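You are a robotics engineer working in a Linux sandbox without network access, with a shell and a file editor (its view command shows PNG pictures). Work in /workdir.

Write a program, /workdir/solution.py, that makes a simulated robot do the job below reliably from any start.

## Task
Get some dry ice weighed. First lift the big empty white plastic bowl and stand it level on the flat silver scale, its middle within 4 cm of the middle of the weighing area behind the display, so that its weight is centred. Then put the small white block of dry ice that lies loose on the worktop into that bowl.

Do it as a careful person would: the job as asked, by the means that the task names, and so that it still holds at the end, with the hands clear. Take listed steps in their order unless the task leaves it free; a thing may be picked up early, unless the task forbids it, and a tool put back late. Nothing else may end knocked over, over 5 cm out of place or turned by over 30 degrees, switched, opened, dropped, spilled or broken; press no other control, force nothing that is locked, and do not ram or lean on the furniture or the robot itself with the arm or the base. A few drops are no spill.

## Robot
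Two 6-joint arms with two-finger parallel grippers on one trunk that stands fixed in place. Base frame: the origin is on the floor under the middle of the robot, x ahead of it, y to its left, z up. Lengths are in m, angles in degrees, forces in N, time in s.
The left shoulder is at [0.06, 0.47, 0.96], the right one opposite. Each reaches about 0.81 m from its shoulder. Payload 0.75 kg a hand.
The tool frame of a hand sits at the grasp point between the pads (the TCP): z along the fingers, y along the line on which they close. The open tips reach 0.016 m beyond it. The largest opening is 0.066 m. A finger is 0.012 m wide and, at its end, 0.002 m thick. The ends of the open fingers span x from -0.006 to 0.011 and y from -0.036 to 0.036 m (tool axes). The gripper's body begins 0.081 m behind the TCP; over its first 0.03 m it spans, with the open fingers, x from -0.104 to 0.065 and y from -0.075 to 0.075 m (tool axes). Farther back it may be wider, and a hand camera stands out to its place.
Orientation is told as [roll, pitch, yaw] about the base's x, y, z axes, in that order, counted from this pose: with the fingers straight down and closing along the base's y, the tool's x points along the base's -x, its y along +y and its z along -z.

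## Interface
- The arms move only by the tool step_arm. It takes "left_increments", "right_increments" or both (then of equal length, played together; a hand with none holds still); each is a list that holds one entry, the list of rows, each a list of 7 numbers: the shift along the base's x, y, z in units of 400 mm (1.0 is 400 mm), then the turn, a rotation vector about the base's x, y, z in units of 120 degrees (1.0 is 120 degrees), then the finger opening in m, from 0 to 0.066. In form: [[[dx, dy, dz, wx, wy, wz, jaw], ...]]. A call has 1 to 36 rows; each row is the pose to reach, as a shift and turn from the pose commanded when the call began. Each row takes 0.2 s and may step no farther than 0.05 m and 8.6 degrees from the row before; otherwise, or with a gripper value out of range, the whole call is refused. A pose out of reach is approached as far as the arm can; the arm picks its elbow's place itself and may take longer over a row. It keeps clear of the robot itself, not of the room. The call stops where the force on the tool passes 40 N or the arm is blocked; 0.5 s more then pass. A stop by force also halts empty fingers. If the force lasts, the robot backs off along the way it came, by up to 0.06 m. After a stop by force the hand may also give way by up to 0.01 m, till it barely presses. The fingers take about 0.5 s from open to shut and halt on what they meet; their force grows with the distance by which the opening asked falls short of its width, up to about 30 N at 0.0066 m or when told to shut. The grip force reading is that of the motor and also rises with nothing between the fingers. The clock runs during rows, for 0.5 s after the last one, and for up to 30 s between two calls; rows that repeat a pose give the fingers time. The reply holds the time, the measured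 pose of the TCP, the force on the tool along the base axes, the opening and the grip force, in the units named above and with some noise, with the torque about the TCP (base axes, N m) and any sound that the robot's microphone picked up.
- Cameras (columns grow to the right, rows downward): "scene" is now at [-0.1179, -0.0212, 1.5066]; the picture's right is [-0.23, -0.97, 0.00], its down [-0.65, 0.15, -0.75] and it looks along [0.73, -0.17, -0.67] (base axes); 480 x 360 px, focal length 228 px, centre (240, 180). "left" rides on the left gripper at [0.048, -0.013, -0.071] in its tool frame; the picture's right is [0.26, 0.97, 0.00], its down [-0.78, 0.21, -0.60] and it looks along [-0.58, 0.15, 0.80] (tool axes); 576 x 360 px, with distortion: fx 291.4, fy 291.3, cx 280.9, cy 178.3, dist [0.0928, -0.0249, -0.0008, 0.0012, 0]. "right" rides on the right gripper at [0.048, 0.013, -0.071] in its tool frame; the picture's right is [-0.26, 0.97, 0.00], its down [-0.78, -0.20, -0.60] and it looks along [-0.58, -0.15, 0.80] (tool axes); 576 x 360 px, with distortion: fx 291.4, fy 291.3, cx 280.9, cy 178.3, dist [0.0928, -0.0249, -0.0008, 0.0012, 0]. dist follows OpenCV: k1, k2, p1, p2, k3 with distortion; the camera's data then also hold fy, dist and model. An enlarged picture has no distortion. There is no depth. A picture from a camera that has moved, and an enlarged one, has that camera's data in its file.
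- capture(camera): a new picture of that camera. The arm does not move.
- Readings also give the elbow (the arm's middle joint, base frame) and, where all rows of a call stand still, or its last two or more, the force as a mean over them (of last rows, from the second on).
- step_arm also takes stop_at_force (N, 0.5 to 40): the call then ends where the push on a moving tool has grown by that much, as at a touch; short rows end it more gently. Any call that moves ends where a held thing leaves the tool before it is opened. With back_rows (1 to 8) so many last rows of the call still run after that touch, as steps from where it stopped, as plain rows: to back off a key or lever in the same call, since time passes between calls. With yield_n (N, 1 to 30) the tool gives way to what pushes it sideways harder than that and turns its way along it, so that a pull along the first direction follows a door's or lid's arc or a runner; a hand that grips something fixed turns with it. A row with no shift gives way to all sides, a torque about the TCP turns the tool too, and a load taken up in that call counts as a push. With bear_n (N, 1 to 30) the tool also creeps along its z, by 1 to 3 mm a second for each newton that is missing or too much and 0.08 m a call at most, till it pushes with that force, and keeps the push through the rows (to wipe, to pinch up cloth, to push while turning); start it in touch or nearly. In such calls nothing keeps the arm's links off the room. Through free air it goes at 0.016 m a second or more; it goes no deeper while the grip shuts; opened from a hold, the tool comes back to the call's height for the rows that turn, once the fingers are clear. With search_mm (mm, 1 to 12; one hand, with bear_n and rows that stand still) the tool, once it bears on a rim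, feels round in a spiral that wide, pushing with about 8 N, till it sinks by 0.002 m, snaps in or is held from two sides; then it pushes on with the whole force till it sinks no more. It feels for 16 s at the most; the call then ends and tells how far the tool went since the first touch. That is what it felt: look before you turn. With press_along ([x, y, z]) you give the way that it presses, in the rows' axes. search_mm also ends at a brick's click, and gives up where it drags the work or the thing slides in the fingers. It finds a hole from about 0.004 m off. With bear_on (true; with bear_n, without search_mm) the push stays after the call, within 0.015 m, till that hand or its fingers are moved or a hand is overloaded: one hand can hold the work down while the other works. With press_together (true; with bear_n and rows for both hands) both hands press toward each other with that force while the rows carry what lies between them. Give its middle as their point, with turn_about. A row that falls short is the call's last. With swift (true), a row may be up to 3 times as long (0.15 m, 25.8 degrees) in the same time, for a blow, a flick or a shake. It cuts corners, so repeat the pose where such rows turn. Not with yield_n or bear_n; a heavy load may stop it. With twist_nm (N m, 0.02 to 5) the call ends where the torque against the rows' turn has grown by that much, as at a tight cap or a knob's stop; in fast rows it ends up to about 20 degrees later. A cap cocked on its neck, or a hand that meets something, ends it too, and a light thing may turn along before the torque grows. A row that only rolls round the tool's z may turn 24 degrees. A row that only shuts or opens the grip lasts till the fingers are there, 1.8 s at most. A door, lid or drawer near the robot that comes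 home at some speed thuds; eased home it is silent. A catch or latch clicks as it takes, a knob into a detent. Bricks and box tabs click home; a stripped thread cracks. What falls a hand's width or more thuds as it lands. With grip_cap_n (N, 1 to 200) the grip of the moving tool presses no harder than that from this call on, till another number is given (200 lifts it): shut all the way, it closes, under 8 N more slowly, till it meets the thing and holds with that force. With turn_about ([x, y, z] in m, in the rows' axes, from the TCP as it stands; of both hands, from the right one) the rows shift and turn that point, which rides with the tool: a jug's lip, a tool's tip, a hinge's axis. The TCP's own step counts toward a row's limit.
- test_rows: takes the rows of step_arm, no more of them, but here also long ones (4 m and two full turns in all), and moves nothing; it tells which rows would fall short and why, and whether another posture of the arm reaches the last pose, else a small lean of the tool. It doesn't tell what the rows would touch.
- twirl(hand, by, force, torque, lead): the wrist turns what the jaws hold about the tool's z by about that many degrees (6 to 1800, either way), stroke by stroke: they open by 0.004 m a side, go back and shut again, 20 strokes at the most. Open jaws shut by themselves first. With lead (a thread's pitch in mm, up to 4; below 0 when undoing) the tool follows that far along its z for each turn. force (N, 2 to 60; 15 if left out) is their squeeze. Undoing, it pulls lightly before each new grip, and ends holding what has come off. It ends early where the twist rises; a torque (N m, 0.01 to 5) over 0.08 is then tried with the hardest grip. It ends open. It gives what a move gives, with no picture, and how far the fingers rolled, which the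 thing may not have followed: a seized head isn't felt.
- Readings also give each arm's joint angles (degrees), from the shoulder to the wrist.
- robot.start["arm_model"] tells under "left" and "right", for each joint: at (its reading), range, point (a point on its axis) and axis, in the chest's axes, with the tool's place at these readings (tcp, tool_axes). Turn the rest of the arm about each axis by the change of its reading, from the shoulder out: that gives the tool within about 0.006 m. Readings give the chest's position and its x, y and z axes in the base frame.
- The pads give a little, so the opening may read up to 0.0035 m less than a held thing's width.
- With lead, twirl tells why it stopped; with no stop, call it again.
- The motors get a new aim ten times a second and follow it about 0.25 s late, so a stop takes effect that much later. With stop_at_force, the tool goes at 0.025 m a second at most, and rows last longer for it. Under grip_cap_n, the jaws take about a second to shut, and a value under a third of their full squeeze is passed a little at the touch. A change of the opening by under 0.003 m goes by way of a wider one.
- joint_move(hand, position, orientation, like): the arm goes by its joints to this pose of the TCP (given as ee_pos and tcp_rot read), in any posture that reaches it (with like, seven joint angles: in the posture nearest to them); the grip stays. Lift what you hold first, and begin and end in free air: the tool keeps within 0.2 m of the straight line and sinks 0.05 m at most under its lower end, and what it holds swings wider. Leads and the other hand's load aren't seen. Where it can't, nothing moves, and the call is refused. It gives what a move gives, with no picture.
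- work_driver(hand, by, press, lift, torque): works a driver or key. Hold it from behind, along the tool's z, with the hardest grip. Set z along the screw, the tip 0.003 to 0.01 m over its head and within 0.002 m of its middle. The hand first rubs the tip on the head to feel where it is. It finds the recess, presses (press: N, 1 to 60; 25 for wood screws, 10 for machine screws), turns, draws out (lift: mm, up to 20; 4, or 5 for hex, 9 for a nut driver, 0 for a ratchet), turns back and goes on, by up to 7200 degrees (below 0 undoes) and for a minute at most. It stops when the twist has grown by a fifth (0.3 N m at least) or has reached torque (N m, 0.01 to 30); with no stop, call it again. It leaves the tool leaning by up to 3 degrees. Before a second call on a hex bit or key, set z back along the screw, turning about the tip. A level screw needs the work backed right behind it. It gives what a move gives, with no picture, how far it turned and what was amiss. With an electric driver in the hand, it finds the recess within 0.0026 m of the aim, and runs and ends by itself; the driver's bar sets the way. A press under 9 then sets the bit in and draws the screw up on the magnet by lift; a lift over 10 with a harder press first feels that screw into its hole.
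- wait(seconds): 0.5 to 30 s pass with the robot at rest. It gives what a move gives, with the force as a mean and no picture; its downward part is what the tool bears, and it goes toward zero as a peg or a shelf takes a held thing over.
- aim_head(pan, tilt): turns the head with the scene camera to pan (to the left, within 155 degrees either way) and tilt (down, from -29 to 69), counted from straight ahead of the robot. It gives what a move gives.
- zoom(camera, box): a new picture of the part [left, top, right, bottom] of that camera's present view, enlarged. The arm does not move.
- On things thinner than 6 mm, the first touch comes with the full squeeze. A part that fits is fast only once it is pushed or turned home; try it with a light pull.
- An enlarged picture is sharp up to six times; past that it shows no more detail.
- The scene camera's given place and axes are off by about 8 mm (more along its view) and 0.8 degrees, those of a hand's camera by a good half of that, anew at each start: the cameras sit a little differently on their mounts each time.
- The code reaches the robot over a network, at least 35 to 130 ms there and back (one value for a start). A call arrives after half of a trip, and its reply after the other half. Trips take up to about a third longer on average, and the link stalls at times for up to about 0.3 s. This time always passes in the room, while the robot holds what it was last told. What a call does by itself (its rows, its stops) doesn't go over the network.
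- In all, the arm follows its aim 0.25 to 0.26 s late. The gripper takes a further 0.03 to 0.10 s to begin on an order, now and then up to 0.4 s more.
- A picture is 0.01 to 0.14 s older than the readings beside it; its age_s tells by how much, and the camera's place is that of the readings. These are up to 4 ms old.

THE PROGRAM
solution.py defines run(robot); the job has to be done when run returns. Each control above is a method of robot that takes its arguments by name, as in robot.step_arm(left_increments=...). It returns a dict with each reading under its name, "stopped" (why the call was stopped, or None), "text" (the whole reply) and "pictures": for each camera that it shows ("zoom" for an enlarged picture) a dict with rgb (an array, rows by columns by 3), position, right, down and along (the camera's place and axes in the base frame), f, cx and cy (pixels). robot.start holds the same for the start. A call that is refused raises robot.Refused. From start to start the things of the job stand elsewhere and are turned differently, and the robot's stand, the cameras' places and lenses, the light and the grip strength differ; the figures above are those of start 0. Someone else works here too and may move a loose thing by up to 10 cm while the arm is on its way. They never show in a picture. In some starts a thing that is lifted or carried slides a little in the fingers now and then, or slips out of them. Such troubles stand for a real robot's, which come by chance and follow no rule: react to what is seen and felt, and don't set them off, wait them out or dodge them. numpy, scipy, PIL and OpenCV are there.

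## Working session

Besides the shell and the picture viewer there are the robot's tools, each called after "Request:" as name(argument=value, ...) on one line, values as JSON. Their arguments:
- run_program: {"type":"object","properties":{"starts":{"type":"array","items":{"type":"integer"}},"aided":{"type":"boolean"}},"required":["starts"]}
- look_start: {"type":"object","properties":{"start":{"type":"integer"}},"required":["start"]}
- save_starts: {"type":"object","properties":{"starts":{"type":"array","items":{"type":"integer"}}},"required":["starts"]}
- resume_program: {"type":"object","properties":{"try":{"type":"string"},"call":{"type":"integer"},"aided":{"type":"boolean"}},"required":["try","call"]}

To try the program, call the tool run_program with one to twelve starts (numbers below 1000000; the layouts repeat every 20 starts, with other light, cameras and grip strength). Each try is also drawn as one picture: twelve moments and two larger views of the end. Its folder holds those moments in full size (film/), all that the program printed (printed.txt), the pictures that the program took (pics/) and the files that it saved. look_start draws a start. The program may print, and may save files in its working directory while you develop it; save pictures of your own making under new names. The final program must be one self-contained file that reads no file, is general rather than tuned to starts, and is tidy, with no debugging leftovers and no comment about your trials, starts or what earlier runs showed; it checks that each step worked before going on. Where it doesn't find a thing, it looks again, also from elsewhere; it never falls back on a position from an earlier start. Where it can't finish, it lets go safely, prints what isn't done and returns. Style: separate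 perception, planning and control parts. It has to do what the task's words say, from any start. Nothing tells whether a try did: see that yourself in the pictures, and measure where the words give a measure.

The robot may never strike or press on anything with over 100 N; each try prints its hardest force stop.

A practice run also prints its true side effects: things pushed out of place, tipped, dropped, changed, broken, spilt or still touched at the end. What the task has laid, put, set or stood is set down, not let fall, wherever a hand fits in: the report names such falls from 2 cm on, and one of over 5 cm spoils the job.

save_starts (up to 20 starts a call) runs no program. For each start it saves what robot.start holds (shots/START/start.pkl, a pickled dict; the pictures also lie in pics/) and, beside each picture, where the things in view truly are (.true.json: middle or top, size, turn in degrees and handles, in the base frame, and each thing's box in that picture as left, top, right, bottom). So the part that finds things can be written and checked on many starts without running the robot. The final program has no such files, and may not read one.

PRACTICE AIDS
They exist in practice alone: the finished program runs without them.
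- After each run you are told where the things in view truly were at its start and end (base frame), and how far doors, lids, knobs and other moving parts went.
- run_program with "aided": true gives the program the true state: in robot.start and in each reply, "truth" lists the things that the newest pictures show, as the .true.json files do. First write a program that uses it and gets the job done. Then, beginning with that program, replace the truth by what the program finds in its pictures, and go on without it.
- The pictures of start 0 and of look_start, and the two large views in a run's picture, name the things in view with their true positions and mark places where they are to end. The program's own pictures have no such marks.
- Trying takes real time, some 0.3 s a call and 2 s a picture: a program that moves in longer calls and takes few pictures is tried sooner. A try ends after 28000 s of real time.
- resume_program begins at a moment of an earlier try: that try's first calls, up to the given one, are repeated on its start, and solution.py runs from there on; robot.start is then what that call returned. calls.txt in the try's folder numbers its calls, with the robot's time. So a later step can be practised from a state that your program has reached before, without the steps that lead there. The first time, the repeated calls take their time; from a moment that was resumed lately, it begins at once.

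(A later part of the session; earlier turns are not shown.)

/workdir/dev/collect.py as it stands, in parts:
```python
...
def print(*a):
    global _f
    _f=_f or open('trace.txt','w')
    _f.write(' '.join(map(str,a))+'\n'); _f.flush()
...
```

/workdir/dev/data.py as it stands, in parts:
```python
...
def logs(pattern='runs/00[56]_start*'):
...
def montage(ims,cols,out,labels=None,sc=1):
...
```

View /workdir/view/a.jpg

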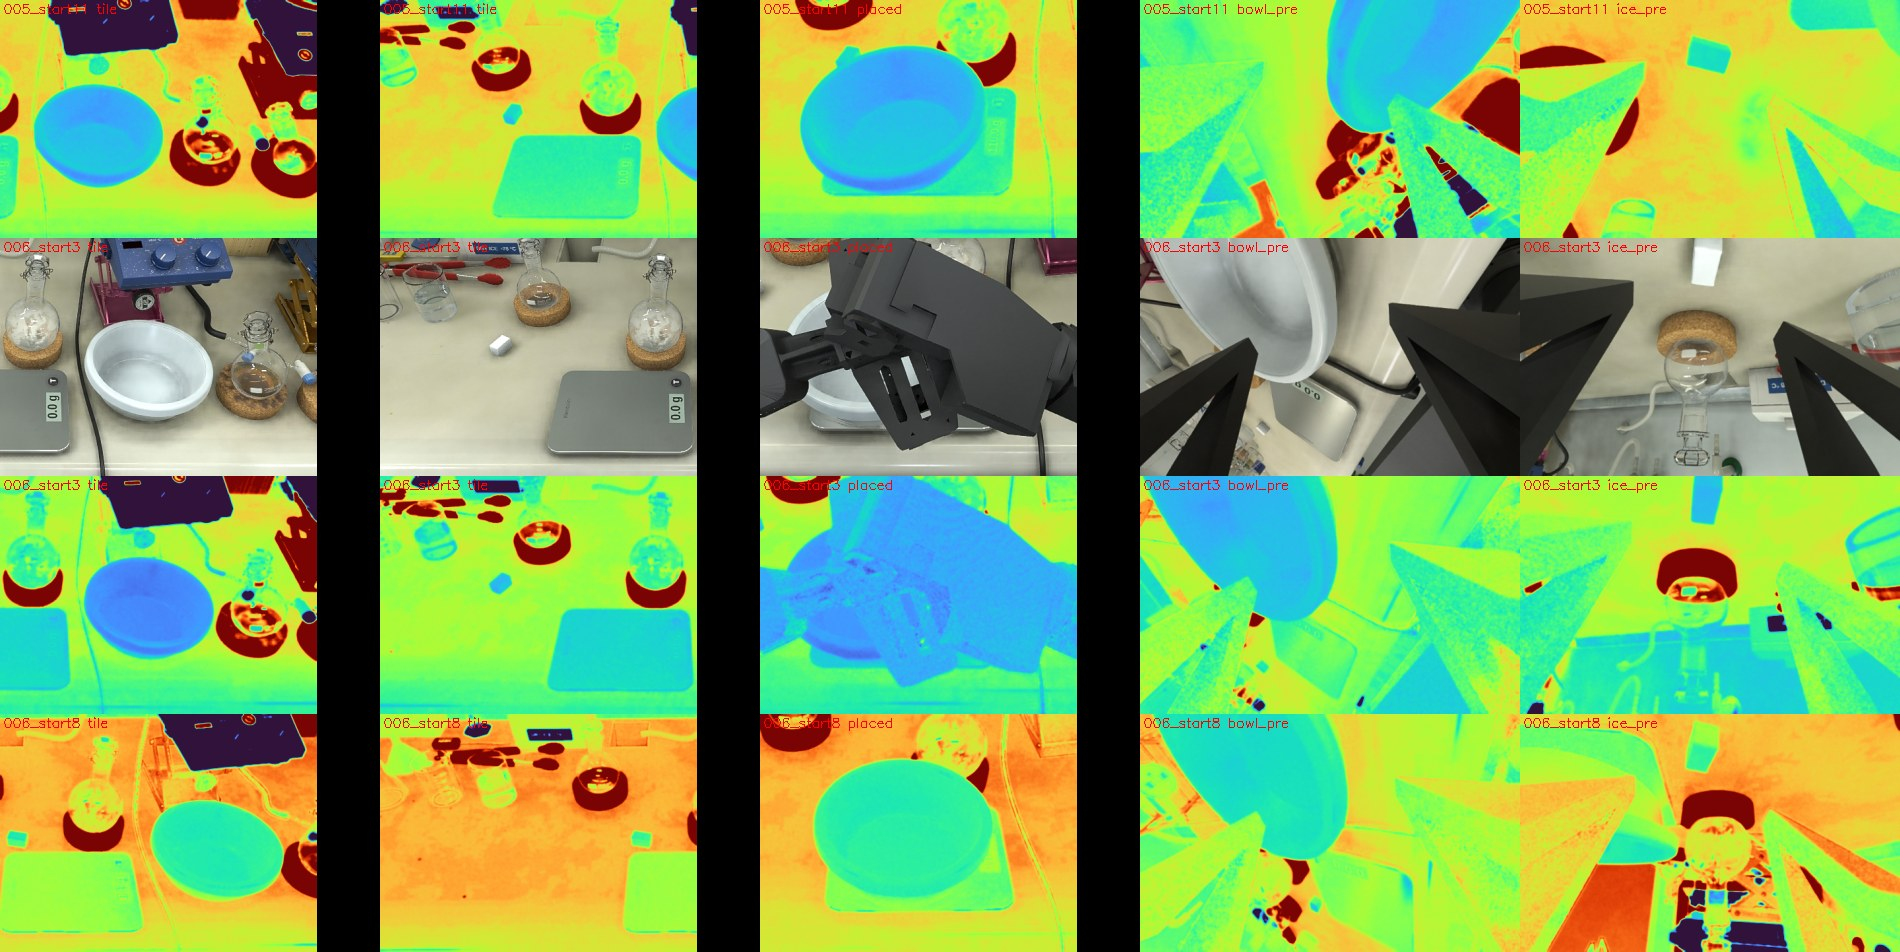

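```bash
cd /workdir; ls; ls parts dev runs; cat parts/10_geometry.py
```

```text
dev
parts
pics
runs
shots
solution.py
start0
view
dev:
base.py
collect.py
data.py
e1.py
e2.py
e3.py
e4.py
grip.py
kin.py
m.py
mont.py
prof.py
t.py

parts:
10_geometry.py
30_planning.py
40_control.py

runs:
002_start0
003_start0
004_start0
005_start0
005_start11
005_start16
005_start6
006_start1
006_start10
006_start12
006_start16
006_start2
006_start3
006_start5
006_start8
007_start3
"""Stand the white bowl on the scale, then put the block of dry ice into it.

The program looks, decides what is still to do, does that one step and looks
again. The head camera finds the things; the hand cameras guide the last
centimetres, since the arms' readings are some degrees off.

Parts: shapes and geometry, perception, planning, control, the job.
"""
import itertools
from dataclasses import dataclass

import cv2
import numpy as np
from scipy import ndimage, optimize
from scipy.spatial.transform import Rotation

# =============================================================================
# Shapes and geometry (m, degrees)
# =============================================================================

UP = np.array([0.0, 0.0, 1.0])
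WORKTOP_Z = 0.90

# The bowl's circles as (radius, height over its foot).
BOWL_FOOT = (0.062, 0.0)
BOWL_KNEE = (0.076, 0.016)
BOWL_INNER_EDGE = (0.0885, 0.067)
BOWL_SHOULDER = (0.099, 0.0685)
BOWL_SKIRT = (0.1035, 0.057)
BOWL_RADIUS = BOWL_SKIRT[0]
BOWL_HEIGHT = 0.070
BOWL_FLOOR = 0.003

SCALE_SIZE = np.array([0.22, 0.17, 0.019])
PAN_OFFSET = 0.018          # from the scale's middle, away from the display
ICE_SIZE = np.array([0.036, 0.021, 0.021])

TIP_REACH = 0.016           # of the fingers beyond the TCP
WRIST_TO_TCP = 0.20
FULL_OPENING = 0.066
FINGERS_DOWN = np.diag([-1.0, 1.0, -1.0])


def unit(v):
    return v / max(np.linalg.norm(v), 1e-12)


def heading_vector(heading):
    return np.array([np.cos(np.radians(heading)), np.sin(np.radians(heading)), 0.0])


def heading_of(v):
    return float(np.degrees(np.arctan2(v[1], v[0])))


def turn(axis, angle):
    return Rotation.from_rotvec(unit(np.asarray(axis, float)) * angle, degrees=True).as_matrix()


def turn_between(a, b):
    """The smallest rotation that takes direction a to direction b."""
    axis = np.cross(a, b)
    return turn(axis, np.degrees(np.arctan2(np.linalg.norm(axis), a @ b)))


def angle_between(a, b):
    return float(np.degrees(np.arccos(np.clip(unit(a) @ unit(b), -1, 1))))


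def flat_distance(a, b):
    return float(np.linalg.norm((a - b)[:2]))


@dataclass(frozen=True)
class Pose:
    """A place and its axes (the columns of R)."""
    p: np.ndarray
    R: np.ndarray

    @property
    def z(self):
        return self.R[:, 2]

    def __matmul__(self, other):
        return Pose(self.p + self.R @ other.p, self.R @ other.R)

    def inverse(self):
        return Pose(-self.R.T @ self.p, self.R.T)

    def to_world(self, points):
        return self.p + np.asarray(points) @ self.R.T

    def to_local(self, points):
        return (np.asarray(points) - self.p) @ self.R

    def shifted(self, shift):
        return Pose(self.p + shift, self.R)

    def backed(self, distance):
        return self.shifted(-distance * self.z)

    def turn_to(self, other):
        return Rotation.from_matrix(other.R @ self.R.T).as_rotvec(degrees=True)

    def toward(self, other, share):
        part = Rotation.from_rotvec(share * self.turn_to(other), degrees=True).as_matrix()
        return Pose(self.p + share * (other.p - self.p), part @ self.R)


def standing(x, y, z=WORKTOP_Z, yaw=0.0):
    """The pose of a level thing; a thing's origin is the middle of its foot."""
    return Pose(np.array([x, y, z], float), turn(UP, yaw))


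def pan_middle(scale):
    """The scale's x axis points from the display to the weighing area."""
    return scale.to_world([PAN_OFFSET, 0.0, SCALE_SIZE[2]])


def poses_along(waypoints, step, angle_step):
    """Evenly spaced poses after the first waypoint, through all the others."""
    poses = []
    for a, b in zip(waypoints, waypoints[1:]):
        count = int(np.ceil(max(np.linalg.norm(b.p - a.p) / step,
                                np.linalg.norm(a.turn_to(b)) / angle_step, 1)))
        poses += [a.toward(b, k / count) for k in range(1, count + 1)]
    return poses
```

```bash
cd /workdir; cat parts/30_planning.py; cat parts/40_control.py
```

```text
# =============================================================================
# Planning
# =============================================================================

RIM_PINCH = (0.095, 0.062)      # where the fingers' middle line crosses the rim
RIM_LEAN = 33.0                 # the outer fingertip then props the bowl's wall
RIM_DEPTH = 0.024
RIM_OPENING = 0.052
RIM_STANDOFF = 0.085
BOWL_CARRY_Z = WORKTOP_Z + SCALE_SIZE[2] + 0.020
BOWL_STRIDE = 0.06
ICE_STANDOFF = 0.09
TIP_GAP = 0.004
CLUTTER_HEIGHT = 0.21
TRAVEL_Z = 1.13
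SPARE_REACH = 0.018


class ArmModel:
    """The reach and the wrist's limits of one arm."""

    def __init__(self, start, name):
        model = start["arm_model"][name]
        points = np.array(model["point"]) + start["chest position"]
        self.name = name
        self.side = 1 if name == "left" else -1
        self.shoulder = points[1]
        self.upper = np.linalg.norm(points[3] - points[1])
        self.fore = np.linalg.norm(points[5] - points[3])
        self.max_bend = model["range"][5][1]
        self.max_roll = model["range"][6][1]
        self.rest = Pose(np.array([0.21, 0.44 * self.side, 1.17]), FINGERS_DOWN)

    def posture(self, pose):
        """The spare reach, and the swivel, bend and roll of the wrist."""
        span = pose.p - WRIST_TO_TCP * pose.z - self.shoulder
        length = np.linalg.norm(span)
        cosine = (self.fore ** 2 + length ** 2 - self.upper ** 2) / (2 * self.fore * length)
        slope = angle_between(UP, span) + np.degrees(np.arccos(np.clip(cosine, -1, 1)))
        m = (turn(UP, heading_of(span)) @ turn([0, 1, 0], slope)).T @ pose.R
        swivel, roll = np.degrees(np.arctan2([m[1, 2], m[2, 1]], [m[0, 2], -m[2, 0]]))
        return self.upper + self.fore - length, swivel, angle_between(UP, m[:, 2]), roll

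    def spare(self, pose):
        """The reach left over at this pose; below zero if it can't be taken."""
        spare, swivel, bend, roll = self.posture(pose)
        usable = abs(swivel) < 90 and 12 < bend < self.max_bend - 4 and abs(roll) < self.max_roll - 20
        return spare if usable else -1.0

    def leaned_into_reach(self, pose):
        """The pose with its fingers pointing just as far outward as the reach asks."""
        axis = np.cross(pose.p - self.shoulder, UP)
        for lean in range(0, 50, 3):
            leaned = Pose(pose.p, turn(axis, lean) @ pose.R)
            if self.spare(leaned) >= SPARE_REACH:
                return leaned
        return pose

    def unwound(self, a, b):
        """Waypoints from a to b on which the wrist rolls the way that its stops allow."""
        roll = self.posture(b)[3] - self.posture(a)[3]
        if abs(roll) < 120:
            return [b]
        start = Pose(a.p, a.R @ turn(UP, roll / 2))
        end = Pose(b.p, b.R @ turn(UP, -roll / 2))
        return [self.leaned_into_reach(start.toward(end, 0.5)), b]


def hand_outline(opening):
    """Points on the hand's surface in its tool frame, without the fingertips."""
    def block(near, far, count):
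        shares = np.array(list(itertools.product(*(np.linspace(0, 1, n) for n in count))))
        shares = shares[((shares == 0) | (shares == 1)).any(axis=1)]
        u, v, w = shares.T[:, :, None]
        x0, x1, y0, y1, z = ((1 - w) * np.array(near) + w * np.array(far)).T
        return np.column_stack([x0 + u[:, 0] * (x1 - x0), y0 + v[:, 0] * (y1 - y0), z])

    half = opening / 2
    finger = np.vstack([
        block((-0.009, 0.012, half, half + 0.009, -0.002), (-0.02, 0.02, half, half + 0.028, -0.05), (3, 2, 5)),
        block((-0.02, 0.02, half, half + 0.028, -0.06), (-0.02, 0.022, half, half + 0.03, -0.074), (3, 3, 2))])
    rail = block((-0.025, 0.033, -0.075, 0.075, -0.078), (-0.025, 0.033, -0.075, 0.075, -0.11), (4, 10, 2))
    camera = block((0.044, 0.066, -0.026, 0.026, -0.067), (0.044, 0.066, -0.026, 0.026, -0.1), (2, 4, 2))
    bracket = block((-0.106, -0.06, -0.022, 0.022, -0.083), (-0.11, -0.06, -0.022, 0.022, -0.13), (4, 3, 3))
    wrist = block((-0.03, 0.03, -0.03, 0.03, -0.13), (-0.03, 0.03, -0.03, 0.03, -0.23), (3, 3, 4))
    return np.vstack([finger, finger * [1, -1, 1], rail, camera, bracket, wrist])


def distance_to_bowl(bowl, points):
    local = bowl.to_local(points)
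    section = np.column_stack([np.hypot(local[:, 0], local[:, 1]), local[:, 2]])
    profile = np.array([BOWL_FOOT, BOWL_KNEE, BOWL_INNER_EDGE, BOWL_SHOULDER, BOWL_SKIRT])
    distances = []
    for a, b in zip(profile, profile[1:]):
        share = np.clip((section - a) @ (b - a) / ((b - a) @ (b - a)), 0, 1)
        distances.append(np.linalg.norm(section - a - share[:, None] * (b - a), axis=1))
    return np.min(distances, axis=0) - 0.003


def distance_to_scale(scale, points):
    beyond = np.abs(scale.to_local(points) - [0, 0, SCALE_SIZE[2] / 2]) - SCALE_SIZE / 2
    return np.linalg.norm(np.maximum(beyond, 0), axis=1) + np.minimum(beyond.max(axis=1), 0)


@dataclass
class Obstacles:
    """What a hand has to keep clear of."""
    clutter: "Clutter"
    scale: Pose
    bowl: Pose = None

    def clearance(self, poses, outline):
        points = np.vstack([pose.to_world(outline) for pose in poses])
        height = points[:, 2] - WORKTOP_Z
        distances = [height + 0.01, distance_to_scale(self.scale, points) + 0.005,
                     np.maximum(self.clutter.distance(points), height - CLUTTER_HEIGHT)]
        if self.bowl is not None:
            distances.append(distance_to_bowl(self.bowl, points))
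        return float(np.min(distances))


def merit(spare, clearance):
    """Reach and room count up to a comfortable margin; a lack of either counts heavily."""
    return (min(spare, 0.04) + 4 * min(spare - SPARE_REACH, 0)
            + 2 * min(clearance, 0.03) + 4 * min(clearance - 0.012, 0))


def rim_grip(bowl, heading, side):
    """The hand's pose on the rim, from which the bowl's middle lies toward heading."""
    along = heading_vector(heading)
    inward = unit(along - (along @ bowl.z) * bowl.z)
    sine, cosine = np.sin(np.radians(RIM_LEAN)), np.cos(np.radians(RIM_LEAN))
    z = inward * sine - bowl.z * cosine
    y = side * (inward * cosine + bowl.z * sine)
    pinch = bowl.p - RIM_PINCH[0] * inward + RIM_PINCH[1] * bowl.z
    return Pose(pinch + RIM_DEPTH * z, np.column_stack([np.cross(y, z), y, z]))


def bowl_goal(scale, clutter):
    """The middle of the weighing area, eased a little away from anything close."""
    middle = pan_middle(scale)
    shifts = [np.zeros(3)] + [0.01 * heading_vector(heading) for heading in range(0, 360, 30)]
    return middle + max(shifts, key=lambda shift: min(clutter.distance([middle + shift])[0], BOWL_RADIUS + 0.03)
                        - 0.3 * np.linalg.norm(shift))


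def bowl_route(start, goal, clutter):
    """Stations for the bowl's middle: round the clutter, and always over the worktop."""
    start, goal = (np.array([*point[:2], BOWL_CARRY_Z]) for point in (start, goal))

    def stations(corners, stride):
        waypoints = [Pose(point, np.eye(3)) for point in (start, *corners, goal)]
        return np.array([pose.p for pose in poses_along(waypoints, stride, 90)])

    def worth(corners):
        points = stations(corners, 0.01)
        room = np.minimum(clutter.distance(points) - BOWL_RADIUS, 0.035)
        footing = np.minimum(points[:, 0] - clutter.front_edge - BOWL_FOOT[0] - 0.015, 0)
        return 2 * room.mean() + room.min() + 3 * footing.min() - 0.001 * len(points)

    routes = [[]]
    if flat_distance(start, goal) > 0.08:
        for x, first, last in itertools.product(goal[0] - np.arange(0, 0.16, 0.015), (0.05, 0.25), (0.7, 0.9)):
            routes.append([np.array([x, start[1] + share * (goal[1] - start[1]), BOWL_CARRY_Z])
                           for share in (first, last)])
    return [start, *stations(max(routes, key=worth), BOWL_STRIDE)]


@dataclass
class BowlPlan:
    arm: ArmModel
    stations: list      # level poses of the carried bowl, x from the hand to its middle
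    goal: np.ndarray

    @property
    def heading(self):
        return heading_of(self.stations[0].R[:, 0])


def plan_bowl(arms, bowl, scale, clutter):
    """Choose the arm, the place on the rim and how the hand swings round on the way."""
    goal = bowl_goal(scale, clutter)
    route = bowl_route(bowl.p, goal, clutter)
    obstacles, outline = Obstacles(clutter, scale), hand_outline(RIM_OPENING)
    best, best_worth = None, -np.inf
    for arm, first, last in itertools.product(arms, range(-75, 76, 15), range(-90, 91, 15)):
        stations = [standing(*point, yaw) for point, yaw in zip(route, np.linspace(first, last, len(route)))]
        grip = rim_grip(bowl, first, arm.side)
        poses = [grip.backed(RIM_STANDOFF), grip] + [rim_grip(s, heading_of(s.R[:, 0]), arm.side) for s in stations]
        poses.append(poses[-1].backed(RIM_STANDOFF))
        spare = min(arm.spare(pose) for pose in poses)
        if spare < 0.005:
            continue
        worth = (merit(spare, obstacles.clearance(poses, outline))
                 - 1e-4 * abs(first) - 1.5e-4 * abs(last - first))
        if worth > best_worth:
            best, best_worth = BowlPlan(arm, stations, goal), worth
    return best


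@dataclass
class IcePlan:
    arm: ArmModel
    quarter: int        # the fingers close across the block's width (even) or length (odd)
    pitch: float
    roll: float
    clearance: float = 0.0

    @property
    def width(self):
        return ICE_SIZE[0 if self.quarter % 2 else 1]

    @property
    def opening(self):
        return min(self.width + 0.032, FULL_OPENING)

    def grip(self, ice):
        """The hand's pose on the block, with the fingertips just over what it lies on."""
        R = (ice.R @ turn(UP, 90 * self.quarter) @ turn([0, 1, 0], self.pitch)
             @ turn([1, 0, 0], self.roll) @ FINGERS_DOWN)
        tips = np.array([[x, y * self.opening / 2, TIP_REACH] for x in (-0.005, 0.009) for y in (-1, 1)])
        p = ice.p - R @ [0.001, 0.0, 0.006]
        p[2] = ice.p[2] + TIP_GAP - (tips @ R.T)[:, 2].min()
        return Pose(p, R)


def plan_ice_pick(arms, ice, obstacles):
    """Choose the arm and the lean of the hand that leave the most room."""
    best, best_worth = None, -np.inf
    for arm, quarter, pitch, roll in itertools.product(arms, range(4), range(-42, 43, 7), (0, -8, 8)):
        plan = IcePlan(arm, quarter, pitch, roll)
        grip = plan.grip(ice)
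        poses = [grip.backed(distance) for distance in np.linspace(0, ICE_STANDOFF, 4)]
        spare = min(arm.spare(pose) for pose in poses)
        if spare < 0.005:
            continue
        plan.clearance = obstacles.clearance(poses, hand_outline(plan.opening))
        worth = (merit(spare, plan.clearance) - 3e-4 * abs(pitch) - 2e-3 * abs(roll)
                 - 0.02 * (quarter % 2) - 4e-5 * abs(arm.posture(grip)[3]))
        if worth > best_worth:
            best, best_worth = plan, worth
    return best


def plan_ice_release(arm, grip, ice, obstacles):
    """The hand's poses over the rim and on the bowl's floor, with the block nearly level."""
    bowl = obstacles.bowl
    held = grip.inverse() @ ice
    upright = Pose(grip.p, turn_between(grip.z, -UP) @ grip.R)
    lean = angle_between(grip.z, -UP)
    outward = unit((bowl.p - arm.shoulder) * [1, 1, 0])
    outline = hand_outline(ICE_SIZE[0] + 0.014)
    corners = held.to_world([[x * ICE_SIZE[0] / 2, y * ICE_SIZE[1] / 2, 0] for x in (-1, 1) for y in (-1, 1)])
    best, best_worth = None, -np.inf
    for offset, yaw, share, extra in itertools.product((0, -0.015, -0.028), range(-180, 180, 20),
                                                       (0, 0.35, 0.7), (0, 7, 14)):
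        R = turn(np.cross(outward, UP), extra) @ turn(UP, yaw) @ grip.toward(upright, share).R
        p = bowl.p + offset * outward - R @ held.p
        p[2] = bowl.p[2] + BOWL_FLOOR - (corners @ R.T)[:, 2].min()
        release = Pose(p, R)
        spare = arm.spare(release)
        if spare < 0.005:
            continue
        over = arm.leaned_into_reach(release.shifted((BOWL_HEIGHT + 0.022) * UP))
        spare = min(spare, arm.spare(over) + 0.02, arm.spare(over.toward(release, 0.5)) + 0.01)
        clearance = obstacles.clearance([over.toward(release, s) for s in (0, 0.5, 0.8, 1)], outline)
        worth = (merit(spare, clearance) - 8e-4 * (share * lean + extra) - 0.25 * abs(offset)
                 - 1e-4 * abs(arm.posture(release)[3] - arm.posture(grip)[3]))
        if worth > best_worth:
            best, best_worth = (over, release), worth
    return best


# =============================================================================
# Control
# =============================================================================

ROW_SHIFT, ROW_TURN, MAX_ROWS = 0.4, 120.0, 36
BRISK, CAREFUL, SLOW = 0.035, 0.018, 0.008      # m a row
SAG = 0.011                                     # by which a rising arm trails its aim


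class Hand:
    """Moves one hand. Its soft joints trail the aim, so it corrects by the readings."""

    def __init__(self, robot, name):
        self.robot = robot
        self.name = name
        self.arm = ArmModel(robot.start, name)
        self._read(robot.start)
        self.aim = self.pose
        self.jaw = FULL_OPENING

    def _read(self, reply):
        angles = Rotation.from_euler("xyz", reply[f"{self.name}_tcp_rot"], degrees=True)
        self.pose = Pose(np.array(reply[f"{self.name}_ee_pos"]), angles.as_matrix() @ FINGERS_DOWN)
        self.width = reply[f"{self.name}_width"]
        self.force = np.array(reply[f"{self.name}_contact_force"])

    def _play(self, poses, **options):
        """Send the poses as rows. Returns why the robot stopped short, if it did."""
        for first in range(0, len(poses), MAX_ROWS):
            batch = poses[first:first + MAX_ROWS]
            rows = [[*map(float, (pose.p - self.aim.p) / ROW_SHIFT),
                     *map(float, self.aim.turn_to(pose) / ROW_TURN), float(self.jaw)] for pose in batch]
            reply = self.robot.step_arm(**{f"{self.name}_increments": [rows]}, **options)
            self._read(reply)
            self.aim = self.pose if reply["stopped"] else batch[-1]
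            if reply["stopped"]:
                return reply["stopped"]
        return None

    def go(self, *waypoints, speed=BRISK, **options):
        """Aim through the waypoints, without correcting."""
        path = [self.aim]
        for waypoint in waypoints:
            path += self.arm.unwound(path[-1], waypoint)
        return self._play(poses_along(path, speed, 7.5), **options)

    def nudge(self, target, speed=CAREFUL, **options):
        """Move the aim by what the hand still lacks to be at the target."""
        aim = Pose(self.aim.p + target.p - self.pose.p, target.R @ self.pose.R.T @ self.aim.R)
        return self._play(poses_along([self.aim, aim], speed, 5), **options)

    def settle(self, target, tolerance=0.003, tries=3):
        """Nudge until the readings are at the target."""
        for _ in range(tries):
            if np.linalg.norm(target.p - self.pose.p) < tolerance:
                break
            stopped = self.nudge(target)
            if stopped:
                return stopped
        return None

    def set_jaw(self, opening):
        self.jaw = float(np.clip(opening, 0, FULL_OPENING))
        return self._play([self.aim] * 3)
```

```bash
cd /workdir; cat dev/collect.py; cat dev/data.py; cat dev/m.py
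```

```text
import pickle, json
LOG=[]
_f=None
def print(*a):
    global _f
    _f=_f or open('trace.txt','w')
    _f.write(' '.join(map(str,a))+'\n'); _f.flush()
class Rec:
    def __init__(s,r): s.r=r; s.start=r.start; s.last=r.start; s.read=dict(r.start); s.tag=''; s.T={}
    def __getattr__(s,n):
        def f(**kw):
            o=getattr(s.r,n)(**kw); s.last=o; s.read.update({k:v for k,v in o.items() if k not in('pictures','text','truth')})
            for t in o.get('truth',[]): s.T[t['name']]=t
            for c,p in o['pictures'].items():
                LOG.append(dict(tag=s.tag,cam=kw.get('camera'),kind=c,pic={k:(cv2.imencode('.png',v)[1] if k=='rgb' else v) for k,v in p.items()},read={k:v for k,v in s.read.items() if k not in('pictures','text','truth','arm_model')},truth=o.get('truth')))
            if n=='step_arm':
                h='left' if 'left_increments' in kw else 'right'; T={t['name']:t for t in o['truth']}
                w=lambda n:(T[n]['centre'],T[n]['tilt']) if n in T else None
                print(s.tag,h[0],o['clock'],o[h+'_ee_pos'],o[h+'_tcp_rot'],'Fz',o[h+'_contact_force'][2],'w',o[h+'_width'],o[h+'_grasp_force'],'B',w('cooling bowl'),'I',w('dry ice lump'),o['stopped'] or '',o.get('sound',''),[k for k in o if 'left' not in k and 'right' not in k and k not in('stopped','text','clock','pictures','truth','chest position','chest axes','head pan, tilt')])
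            return o
        return f
class Clutter:
    def __init__(s,B):
        s.c=[(B[0]+0.095,B[1]+0.19,0.056),(B[0]-0.015,B[1]-0.18,0.056),(B[0]+0.22,B[1]+0.42,0.056),(B[0]+0.17,B[1],0.07)]
        s.front_edge=B[0]-0.175
    def distance(s,P):
        P=np.asarray(P); return np.min([np.hypot(P[:,0]-x,P[:,1]-y)-r for x,y,r in s.c],axis=0)
def proj(pic,P):
    d=np.asarray(P)-pic['position']; z=d@pic['along']
    return np.stack([pic['cx']+pic['f']*(d@pic['right'])/z,pic['cy']+pic['f']*(d@pic['down'])/z],-1)
def zoomat(robot,pic,P,half):
    u=proj(pic,P); hw=max(40,half*pic['f']/((P-pic['position'])@pic['along']))
    u=np.clip(u,[hw,hw*.75],[480-hw,360-hw*.75])
    return robot.zoom(camera='scene',box=[int(u[0]-hw),int(u[1]-hw*.75),int(u[0]+hw),int(u[1]+hw*.75)])
def run(robot):
    robot=Rec(robot)
    try: job(robot)
    finally: pickle.dump(LOG,open('log.pkl','wb'))
def job(robot):
    H={n:Hand(robot,n) for n in('left','right')}; arms=[h.arm for h in H.values()]
    for h in H.values(): h.go(h.arm.rest)
    robot.aim_head(pan=0,tilt=45)
    robot.tag='overview'; pic=robot.capture(camera='scene')['pictures']['scene']
    T=robot.T
    tb=lambda: standing(*T['cooling bowl']['centre'][:2],T['cooling bowl']['centre'][2]-0.035)
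    ti=lambda: standing(*T['dry ice lump']['centre'][:2],T['dry ice lump']['centre'][2]-0.011,T['dry ice lump']['yaw'])
    pan=T['digital scale pan']['top']; scale=standing(pan[0],pan[1]-0.018,yaw=90); bowl=tb(); ice=ti(); clutter=Clutter(bowl.p)
    robot.tag='tile'
    for y in(-0.2,0.23): zoomat(robot,pic,np.array([0.46,y,0.92]),0.28)
    robot.tag='zbowl'; zoomat(robot,pic,bowl.p+[0,0,0.04],0.17)
    robot.tag='zscale'; zoomat(robot,pic,scale.p,0.17)
    robot.tag='zice'; zoomat(robot,pic,ice.p,0.05)
    plan=plan_bowl(arms,bowl,scale,clutter); h=H[plan.arm.name]; side=plan.arm.side
    print('plan',plan.arm.name,[(s.p.round(3).tolist(),round(heading_of(s.R[:,0]))) for s in plan.stations])
    g=rim_grip(bowl,plan.heading,side); pre=g.backed(RIM_STANDOFF); h.jaw=FULL_OPENING
    robot.tag='bowl_pre'; h.go(Pose(pre.p*[1,1,0]+[-0.02,0,1.1],pre.R),pre); robot.capture(camera=h.name)
    robot.tag='bowl_mid'; h.jaw=RIM_OPENING; g=rim_grip(tb(),plan.heading,side); h.nudge(g.backed(0.045)); robot.capture(camera=h.name)
    robot.tag='bowl_at'; h.nudge(g,speed=SLOW); h.settle(g); robot.capture(camera=h.name)
    robot.tag='bowl_shut'; h.set_jaw(0)
    for k,s in enumerate(plan.stations):
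        robot.tag='carry%d'%k
        q=rim_grip(s,heading_of(s.R[:,0]),side); st=h.go(q.shifted(SAG*UP*(1 if k==0 else .5)),speed=CAREFUL)
        if k in(0,3,len(plan.stations)-1) or st:
            robot.capture(camera=h.name); zoomat(robot,pic,s.p+[0,0,0.03],0.19)
        if st: return
    robot.tag='lower'; h.go(q.shifted(-0.012*UP),speed=SLOW)
    st=h.go(q.shifted(-0.06*UP),speed=0.005,stop_at_force=6)
    robot.tag='open'; h.set_jaw(RIM_OPENING); h.go(h.pose.backed(0.03).shifted(SAG*UP),h.pose.backed(RIM_STANDOFF).shifted(SAG*UP),speed=CAREFUL); robot.capture(camera=h.name)
    robot.tag='park'; h.go(Pose(h.pose.p*[1,1,0]+[-0.02,0,1.12],h.pose.R),h.arm.rest)
    robot.tag='placed'; robot.capture(camera='scene'); zoomat(robot,pic,scale.p+[0,0,0.04],0.19)
    bowl=tb(); ice=ti(); obst=Obstacles(clutter,scale,bowl)
    plan=plan_ice_pick(arms,ice,obst); print('ice plan',plan.arm.name,plan.quarter,plan.pitch,plan.roll,plan.clearance)
    h=H[plan.arm.name]; g=plan.grip(ice); pre=g.backed(ICE_STANDOFF); h.jaw=FULL_OPENING
    robot.tag='ice_pre'; h.go(h.arm.leaned_into_reach(Pose(pre.p*[1,1,0]+[0,0,1.1],pre.R)),pre); robot.capture(camera=h.name)
    if flat_distance(ti().p,ice.p)>0.01:
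        print('ice moved'); ice=ti(); g=plan.grip(ice); pre=g.backed(ICE_STANDOFF); h.go(pre); robot.capture(camera=h.name)
    robot.tag='ice_mid'; h.jaw=plan.opening; h.nudge(g.backed(0.04)); robot.capture(camera=h.name)
    robot.tag='ice_at'; h.nudge(g,speed=SLOW); h.settle(g); robot.capture(camera=h.name)
    robot.tag='ice_shut'; h.set_jaw(0)
    over,rel=plan_ice_release(h.arm,g,ice,obst); print('release',rel.p,angle_between(rel.z,-UP),h.arm.posture(rel),obst.clearance([rel],hand_outline(0.05)))
    up=g.backed(0.04); top=h.arm.leaned_into_reach(Pose(g.backed(0.08).p*[1,1,0]+over.p*UP+SAG*UP,g.R))
    robot.tag='ice_lift'; st=h.go(up,top,speed=CAREFUL); robot.capture(camera=h.name)
    if st: return
    robot.tag='ice_over'; st=h.go(over.shifted(SAG*UP),speed=CAREFUL*1.5); robot.capture(camera=h.name)
    if st: return
    robot.tag='ice_down'; h.go(rel.shifted(0.012*UP),speed=CAREFUL); h.nudge(rel.shifted(-0.015*UP),speed=0.004,stop_at_force=4)
    robot.tag='ice_open'; h.set_jaw(h.width+0.016); h.go(over.shifted(SAG*UP),speed=CAREFUL); h.set_jaw(FULL_OPENING); robot.capture(camera=h.name)
    robot.tag='park'; h.go(h.arm.leaned_into_reach(h.pose.shifted(0.05*UP)),h.arm.rest)
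    robot.tag='end'; robot.capture(camera='scene'); zoomat(robot,pic,scale.p+[0,0,0.04],0.19)
import pickle, glob, cv2, numpy as np, os
def logs(pattern='runs/00[56]_start*'):
    for d in sorted(glob.glob(pattern)):
        if not os.path.exists(d+'/log.pkl'): continue
        L=pickle.load(open(d+'/log.pkl','rb'))
        if not L: continue
        for e in L:
            e['pic']['rgb']=cv2.imdecode(e['pic']['rgb'],1); e['run']=d.split('/')[-1]
            e['T']={t['name']:t for t in e['truth'] or []}
        yield d.split('/')[-1],L
def montage(ims,cols,out,labels=None,sc=1):
    ims=[cv2.resize(i,None,fx=sc,fy=sc,interpolation=cv2.INTER_AREA) if sc!=1 else i for i in ims]
    ims=[np.dstack([i]*3) if i.ndim==2 else i for i in ims]
    H=max(i.shape[0] for i in ims);W=max(i.shape[1] for i in ims); rows=(len(ims)+cols-1)//cols
    M=np.zeros((rows*H,cols*W,3),np.uint8)
    for k,i in enumerate(ims):
        r,c=divmod(k,cols); M[r*H:r*H+i.shape[0],c*W:c*W+i.shape[1]]=i[:,:,::-1]
        if labels: cv2.putText(M,str(labels[k]),(c*W+3,r*H+13),0,0.45,(0,0,255),1)
    cv2.imwrite(out,M,[1,88])
import sys, cv2, numpy as np
# usage: m.py out cols scale files...
out,cols,sc=sys.argv[1],int(sys.argv[2]),float(sys.argv[3])
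ims=[cv2.imread(f) for f in sys.argv[4:]]
ims=[cv2.resize(i,None,fx=sc,fy=sc,interpolation=cv2.INTER_AREA if sc<1 else cv2.INTER_CUBIC) for i in ims]
H=max(i.shape[0] for i in ims);W=max(i.shape[1] for i in ims)
rows=(len(ims)+cols-1)//cols
M=np.zeros((rows*H,cols*W,3),np.uint8)
for k,(i,f) in enumerate(zip(ims,sys.argv[4:])):
    r,c=divmod(k,cols); M[r*H:r*H+i.shape[0],c*W:c*W+i.shape[1]]=i
    p=f.split('/'); lab=(p[1] if len(p)>2 else '')+' '+p[-1][:-4]
    cv2.putText(M,lab,(c*W+4,r*H+14),0,0.45,(0,0,255),1)
cv2.imwrite(out,M,[1,90])
```

```bash
cd /workdir; cat > dev/v1.py <<'EOF'
import sys; sys.path.insert(0,'dev')
from data import *
for run,L in logs('runs/006_start8'):
    print([(e['tag'],e['kind'],e['pic']['rgb'].shape) for e in L])
    print({k:v for k,v in L[0]['pic'].items() if k!='rgb'})
    print({k:v for k,v in L[1]['pic'].items() if k!='rgb'})
    print({k:v for k,v in L[6]['pic'].items() if k!='rgb'})
    print(L[0]['truth'])
    sel=[e for e in L if e['tag'] in('overview','tile','zbowl','zscale','zice','placed','end')]
    montage([e['pic']['rgb'] for e in sel],3,'view/a.jpg',[e['tag'] for e in sel],0.8)
EOF
python dev/v1.py
```

```text
[('overview', 'scene', (360, 480, 3)), ('tile', 'zoom', (360, 480, 3)), ('tile', 'zoom', (360, 480, 3)), ('zbowl', 'zoom', (360, 480, 3)), ('zscale', 'zoom', (360, 480, 3)), ('zice', 'zoom', (360, 480, 3)), ('bowl_pre', 'right', (360, 576, 3)), ('bowl_mid', 'right', (360, 576, 3)), ('bowl_at', 'right', (360, 576, 3)), ('carry0', 'right', (360, 576, 3)), ('carry0', 'zoom', (360, 480, 3)), ('carry3', 'right', (360, 576, 3)), ('carry3', 'zoom', (360, 480, 3)), ('carry6', 'right', (360, 576, 3)), ('carry6', 'zoom', (360, 480, 3)), ('open', 'right', (360, 576, 3)), ('placed', 'scene', (360, 480, 3)), ('placed', 'zoom', (360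, 480, 3)), ('ice_pre', 'left', (360, 576, 3)), ('ice_mid', 'left', (360, 576, 3)), ('ice_at', 'left', (360, 576, 3)), ('ice_lift', 'left', (360, 576, 3)), ('ice_over', 'left', (360, 576, 3)), ('ice_open', 'left', (360, 576, 3)), ('end', 'scene', (360, 480, 3)), ('end', 'zoom', (360, 480, 3))]
{'position': array([-1.1830e-01,  1.0000e-04,  1.5016e+00]), 'right': array([ 0.0012, -1.    ,  0.    ]), 'down': array([-0.7074, -0.0008, -0.7068]), 'along': array([ 0.7068,  0.0008, -0.7074]), 'f': 192.2, 'cx': 240.0, 'cy': 180.0, 'age_s': 0.042}
{'position': array([-1.1830e-01,  1.0000e-04,  1.5016e+00]), 'right': array([ 0.0012, -1.    ,  0.    ]), 'down': array([-0.7074, -0.0008, -0.7069]), 'along': array([ 0.7069,  0.0008, -0.7074]), 'f': 704.3, 'cx': 69.6, 'cy': 180.0, 'age_s': 0.019}
{'position': array([ 0.231 , -0.331 ,  1.0723]), 'right': array([-0.8234,  0.2528, -0.5081]), 'down': array([-0.1474,  0.7694,  0.6216]), 'along': array([ 0.5481,  0.5868, -0.5962]), 'f': 291.4, 'cx': 280.9, 'cy': 178.3, 'fy': 291.3, 'dist': array([ 0.0928, -0.0249, -0.0008,  0.0012,  0.    ]), 'model': 'radial', 'age_s': 0.024}
[{'name': 'cooling bowl', 'centre': [0.408, -0.281, 0.935], 'size': [0.207, 0.207, 0.07], 'yaw': -90.0, 'tilt': 0, 'foot_top_z': [0.9, 0.97]}, {'name': 'digital scale pan', 'top': [0.351, -0.022, 0.919], 'size': [0.146, 0.14], 'yaw': 0.0}, {'name': 'dry ice lump', 'centre': [0.474, 0.05, 0.911], 'size': [0.036, 0.021, 0.021], 'yaw': -103.0, 'tilt': 0, 'foot_top_z': [0.9, 0.921]}, {'name': 'glass stopper', 'centre': [0.401, -0.433, 1.042], 'size': [0.04, 0.04, 0.051], 'yaw': -102.0, 'tilt': 19, 'foot_top_z': [1.011, 1.073]}, {'name': 'glass stopper', 'centre': [0.387, -0.557, 1.004], 'size': [0.04, 0.04, 0.051], 'yaw': -156.0, 'tilt': 33, 'foot_top_z': [0.968, 1.041]}, {'name':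 'stir dial', 'centre': [0.466, -0.351, 1.134], 'handles': [[0.465, -0.351, 1.137]], 'moves': 'turns', 'axis': [0.36, 0.05, -0.93], 'pivot': [0.469, -0.351, 1.126], 'now': 0.0, 'shut_open': [0.0, 270.0]}, {'name': 'side-arm flask', 'centre': [0.422, -0.457, 0.978], 'size': [0.089, 0.139, 0.13], 'yaw': -102.0, 'tilt': 19, 'foot_top_z': [0.9, 1.055]}, {'name': 'heat dial', 'centre': [0.458, -0.284, 1.134], 'handles': [[0.457, -0.284, 1.137]], 'moves': 'turns', 'axis': [0.36, 0.05, -0.93], 'pivot': [0.461, -0.283, 1.126], 'now': 0.0, 'shut_open': [0.0, 270.0]}, {'name': 'side-arm flask', 'centre': [0.398, -0.573, 0.947], 'size': [0.121, 0.064, 0.104], 'yaw': -156.0, 'tilt': 33, 'foot_top_z': [0.866, 1.027]}, {'name': 'cork ring', 'centre': [0.393, -0.46, 0.915], 'size': [0.11, 0.11, 0.03], 'yaw': -90.0, 'tilt': 0, 'foot_top_z': [0.9, 0.93]}, {'name': 'flask stopcock', 'centre': [0.416, -0.551, 0.937], 'handles': [[0.44, -0.55, 0.935]], 'moves': 'turns', 'axis': [-1.0, -0.04, 0.09], 'pivot': [0.415, -0.551, 0.938], 'now': 0.0, 'shut_open': [0.0, 90.0]}, {'name': 'cork ring', 'centre': [0.369, -0.594, 0.915], 'size': [0.11, 0.11, 0.03], 'yaw': -90.0, 'tilt': 0, 'foot_top_z': [0.9, 0.93]}, {'name': 'hotplate power switch', 'centre': [0.528, -0.204, 1.101], 'handles': [[0.527, -0.201, 1.101]], 'moves': 'turns', 'axis': [0.0, 0.0, -1.0], 'pivot': [0.529, -0.207, 1.101], 'now': -11.0, 'shut_open': [-11.0, 11.0]}, {'name': 'left hotplate stirrer', 'centre': [0.58, -0.286, 1.124], 'size': [0.17, 0.285, 0.102], 'yaw': -83.0, 'tilt': 0, 'foot_top_z': [1.073, 1.175]}, {'name': 'gold jack knob', 'centre': [0.495, -0.655, 0.964], 'handles': [[0.48, -0.655, 0.964]], 'moves': 'turns', 'axis': [1.0, -0.02, 0.0], 'pivot': [0.507, -0.656, 0.964], 'now': -0.9, 'shut_open': [0.0, 360.0]}, {'name':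 'pink jack knob', 'centre': [0.556, -0.287, 0.991], 'handles': [[0.54, -0.289, 0.991]], 'moves': 'turns', 'axis': [0.99, 0.13, 0.0], 'pivot': [0.567, -0.286, 0.991], 'now': -0.9, 'shut_open': [0.0, 360.0]}]
```

View /workdir/view/a.jpg

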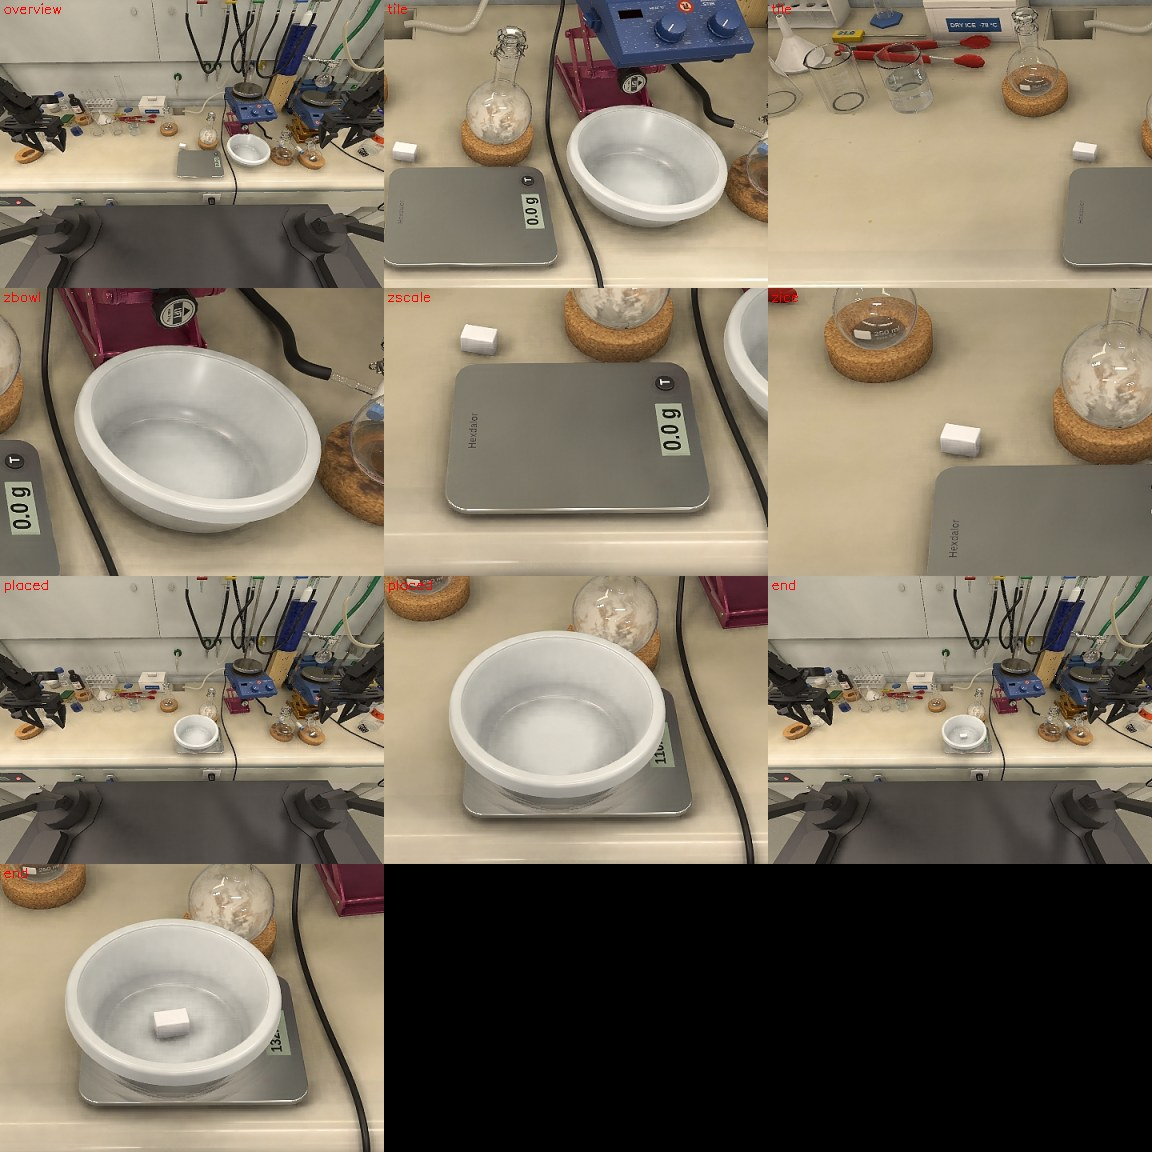

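```bash
cd /workdir; cat > dev/v1.py <<'EOF'
import sys; sys.path.insert(0,'dev')
from data import *
ims=[];lab=[]
for run,L in list(logs('runs/006_start8'))+list(logs('runs/006_start2')):
    sel=[e for e in L if e['tag'] in('bowl_pre','bowl_mid','bowl_at','carry3','ice_pre','ice_mid','ice_at','ice_lift','ice_over') and e['kind']!='zoom']
    ims+=[e['pic']['rgb'] for e in sel]; lab+=[e['tag'] for e in sel]
montage(ims,3,'view/a.jpg',lab,0.7)
EOF
python dev/v1.py
```

```text
(no output)
```

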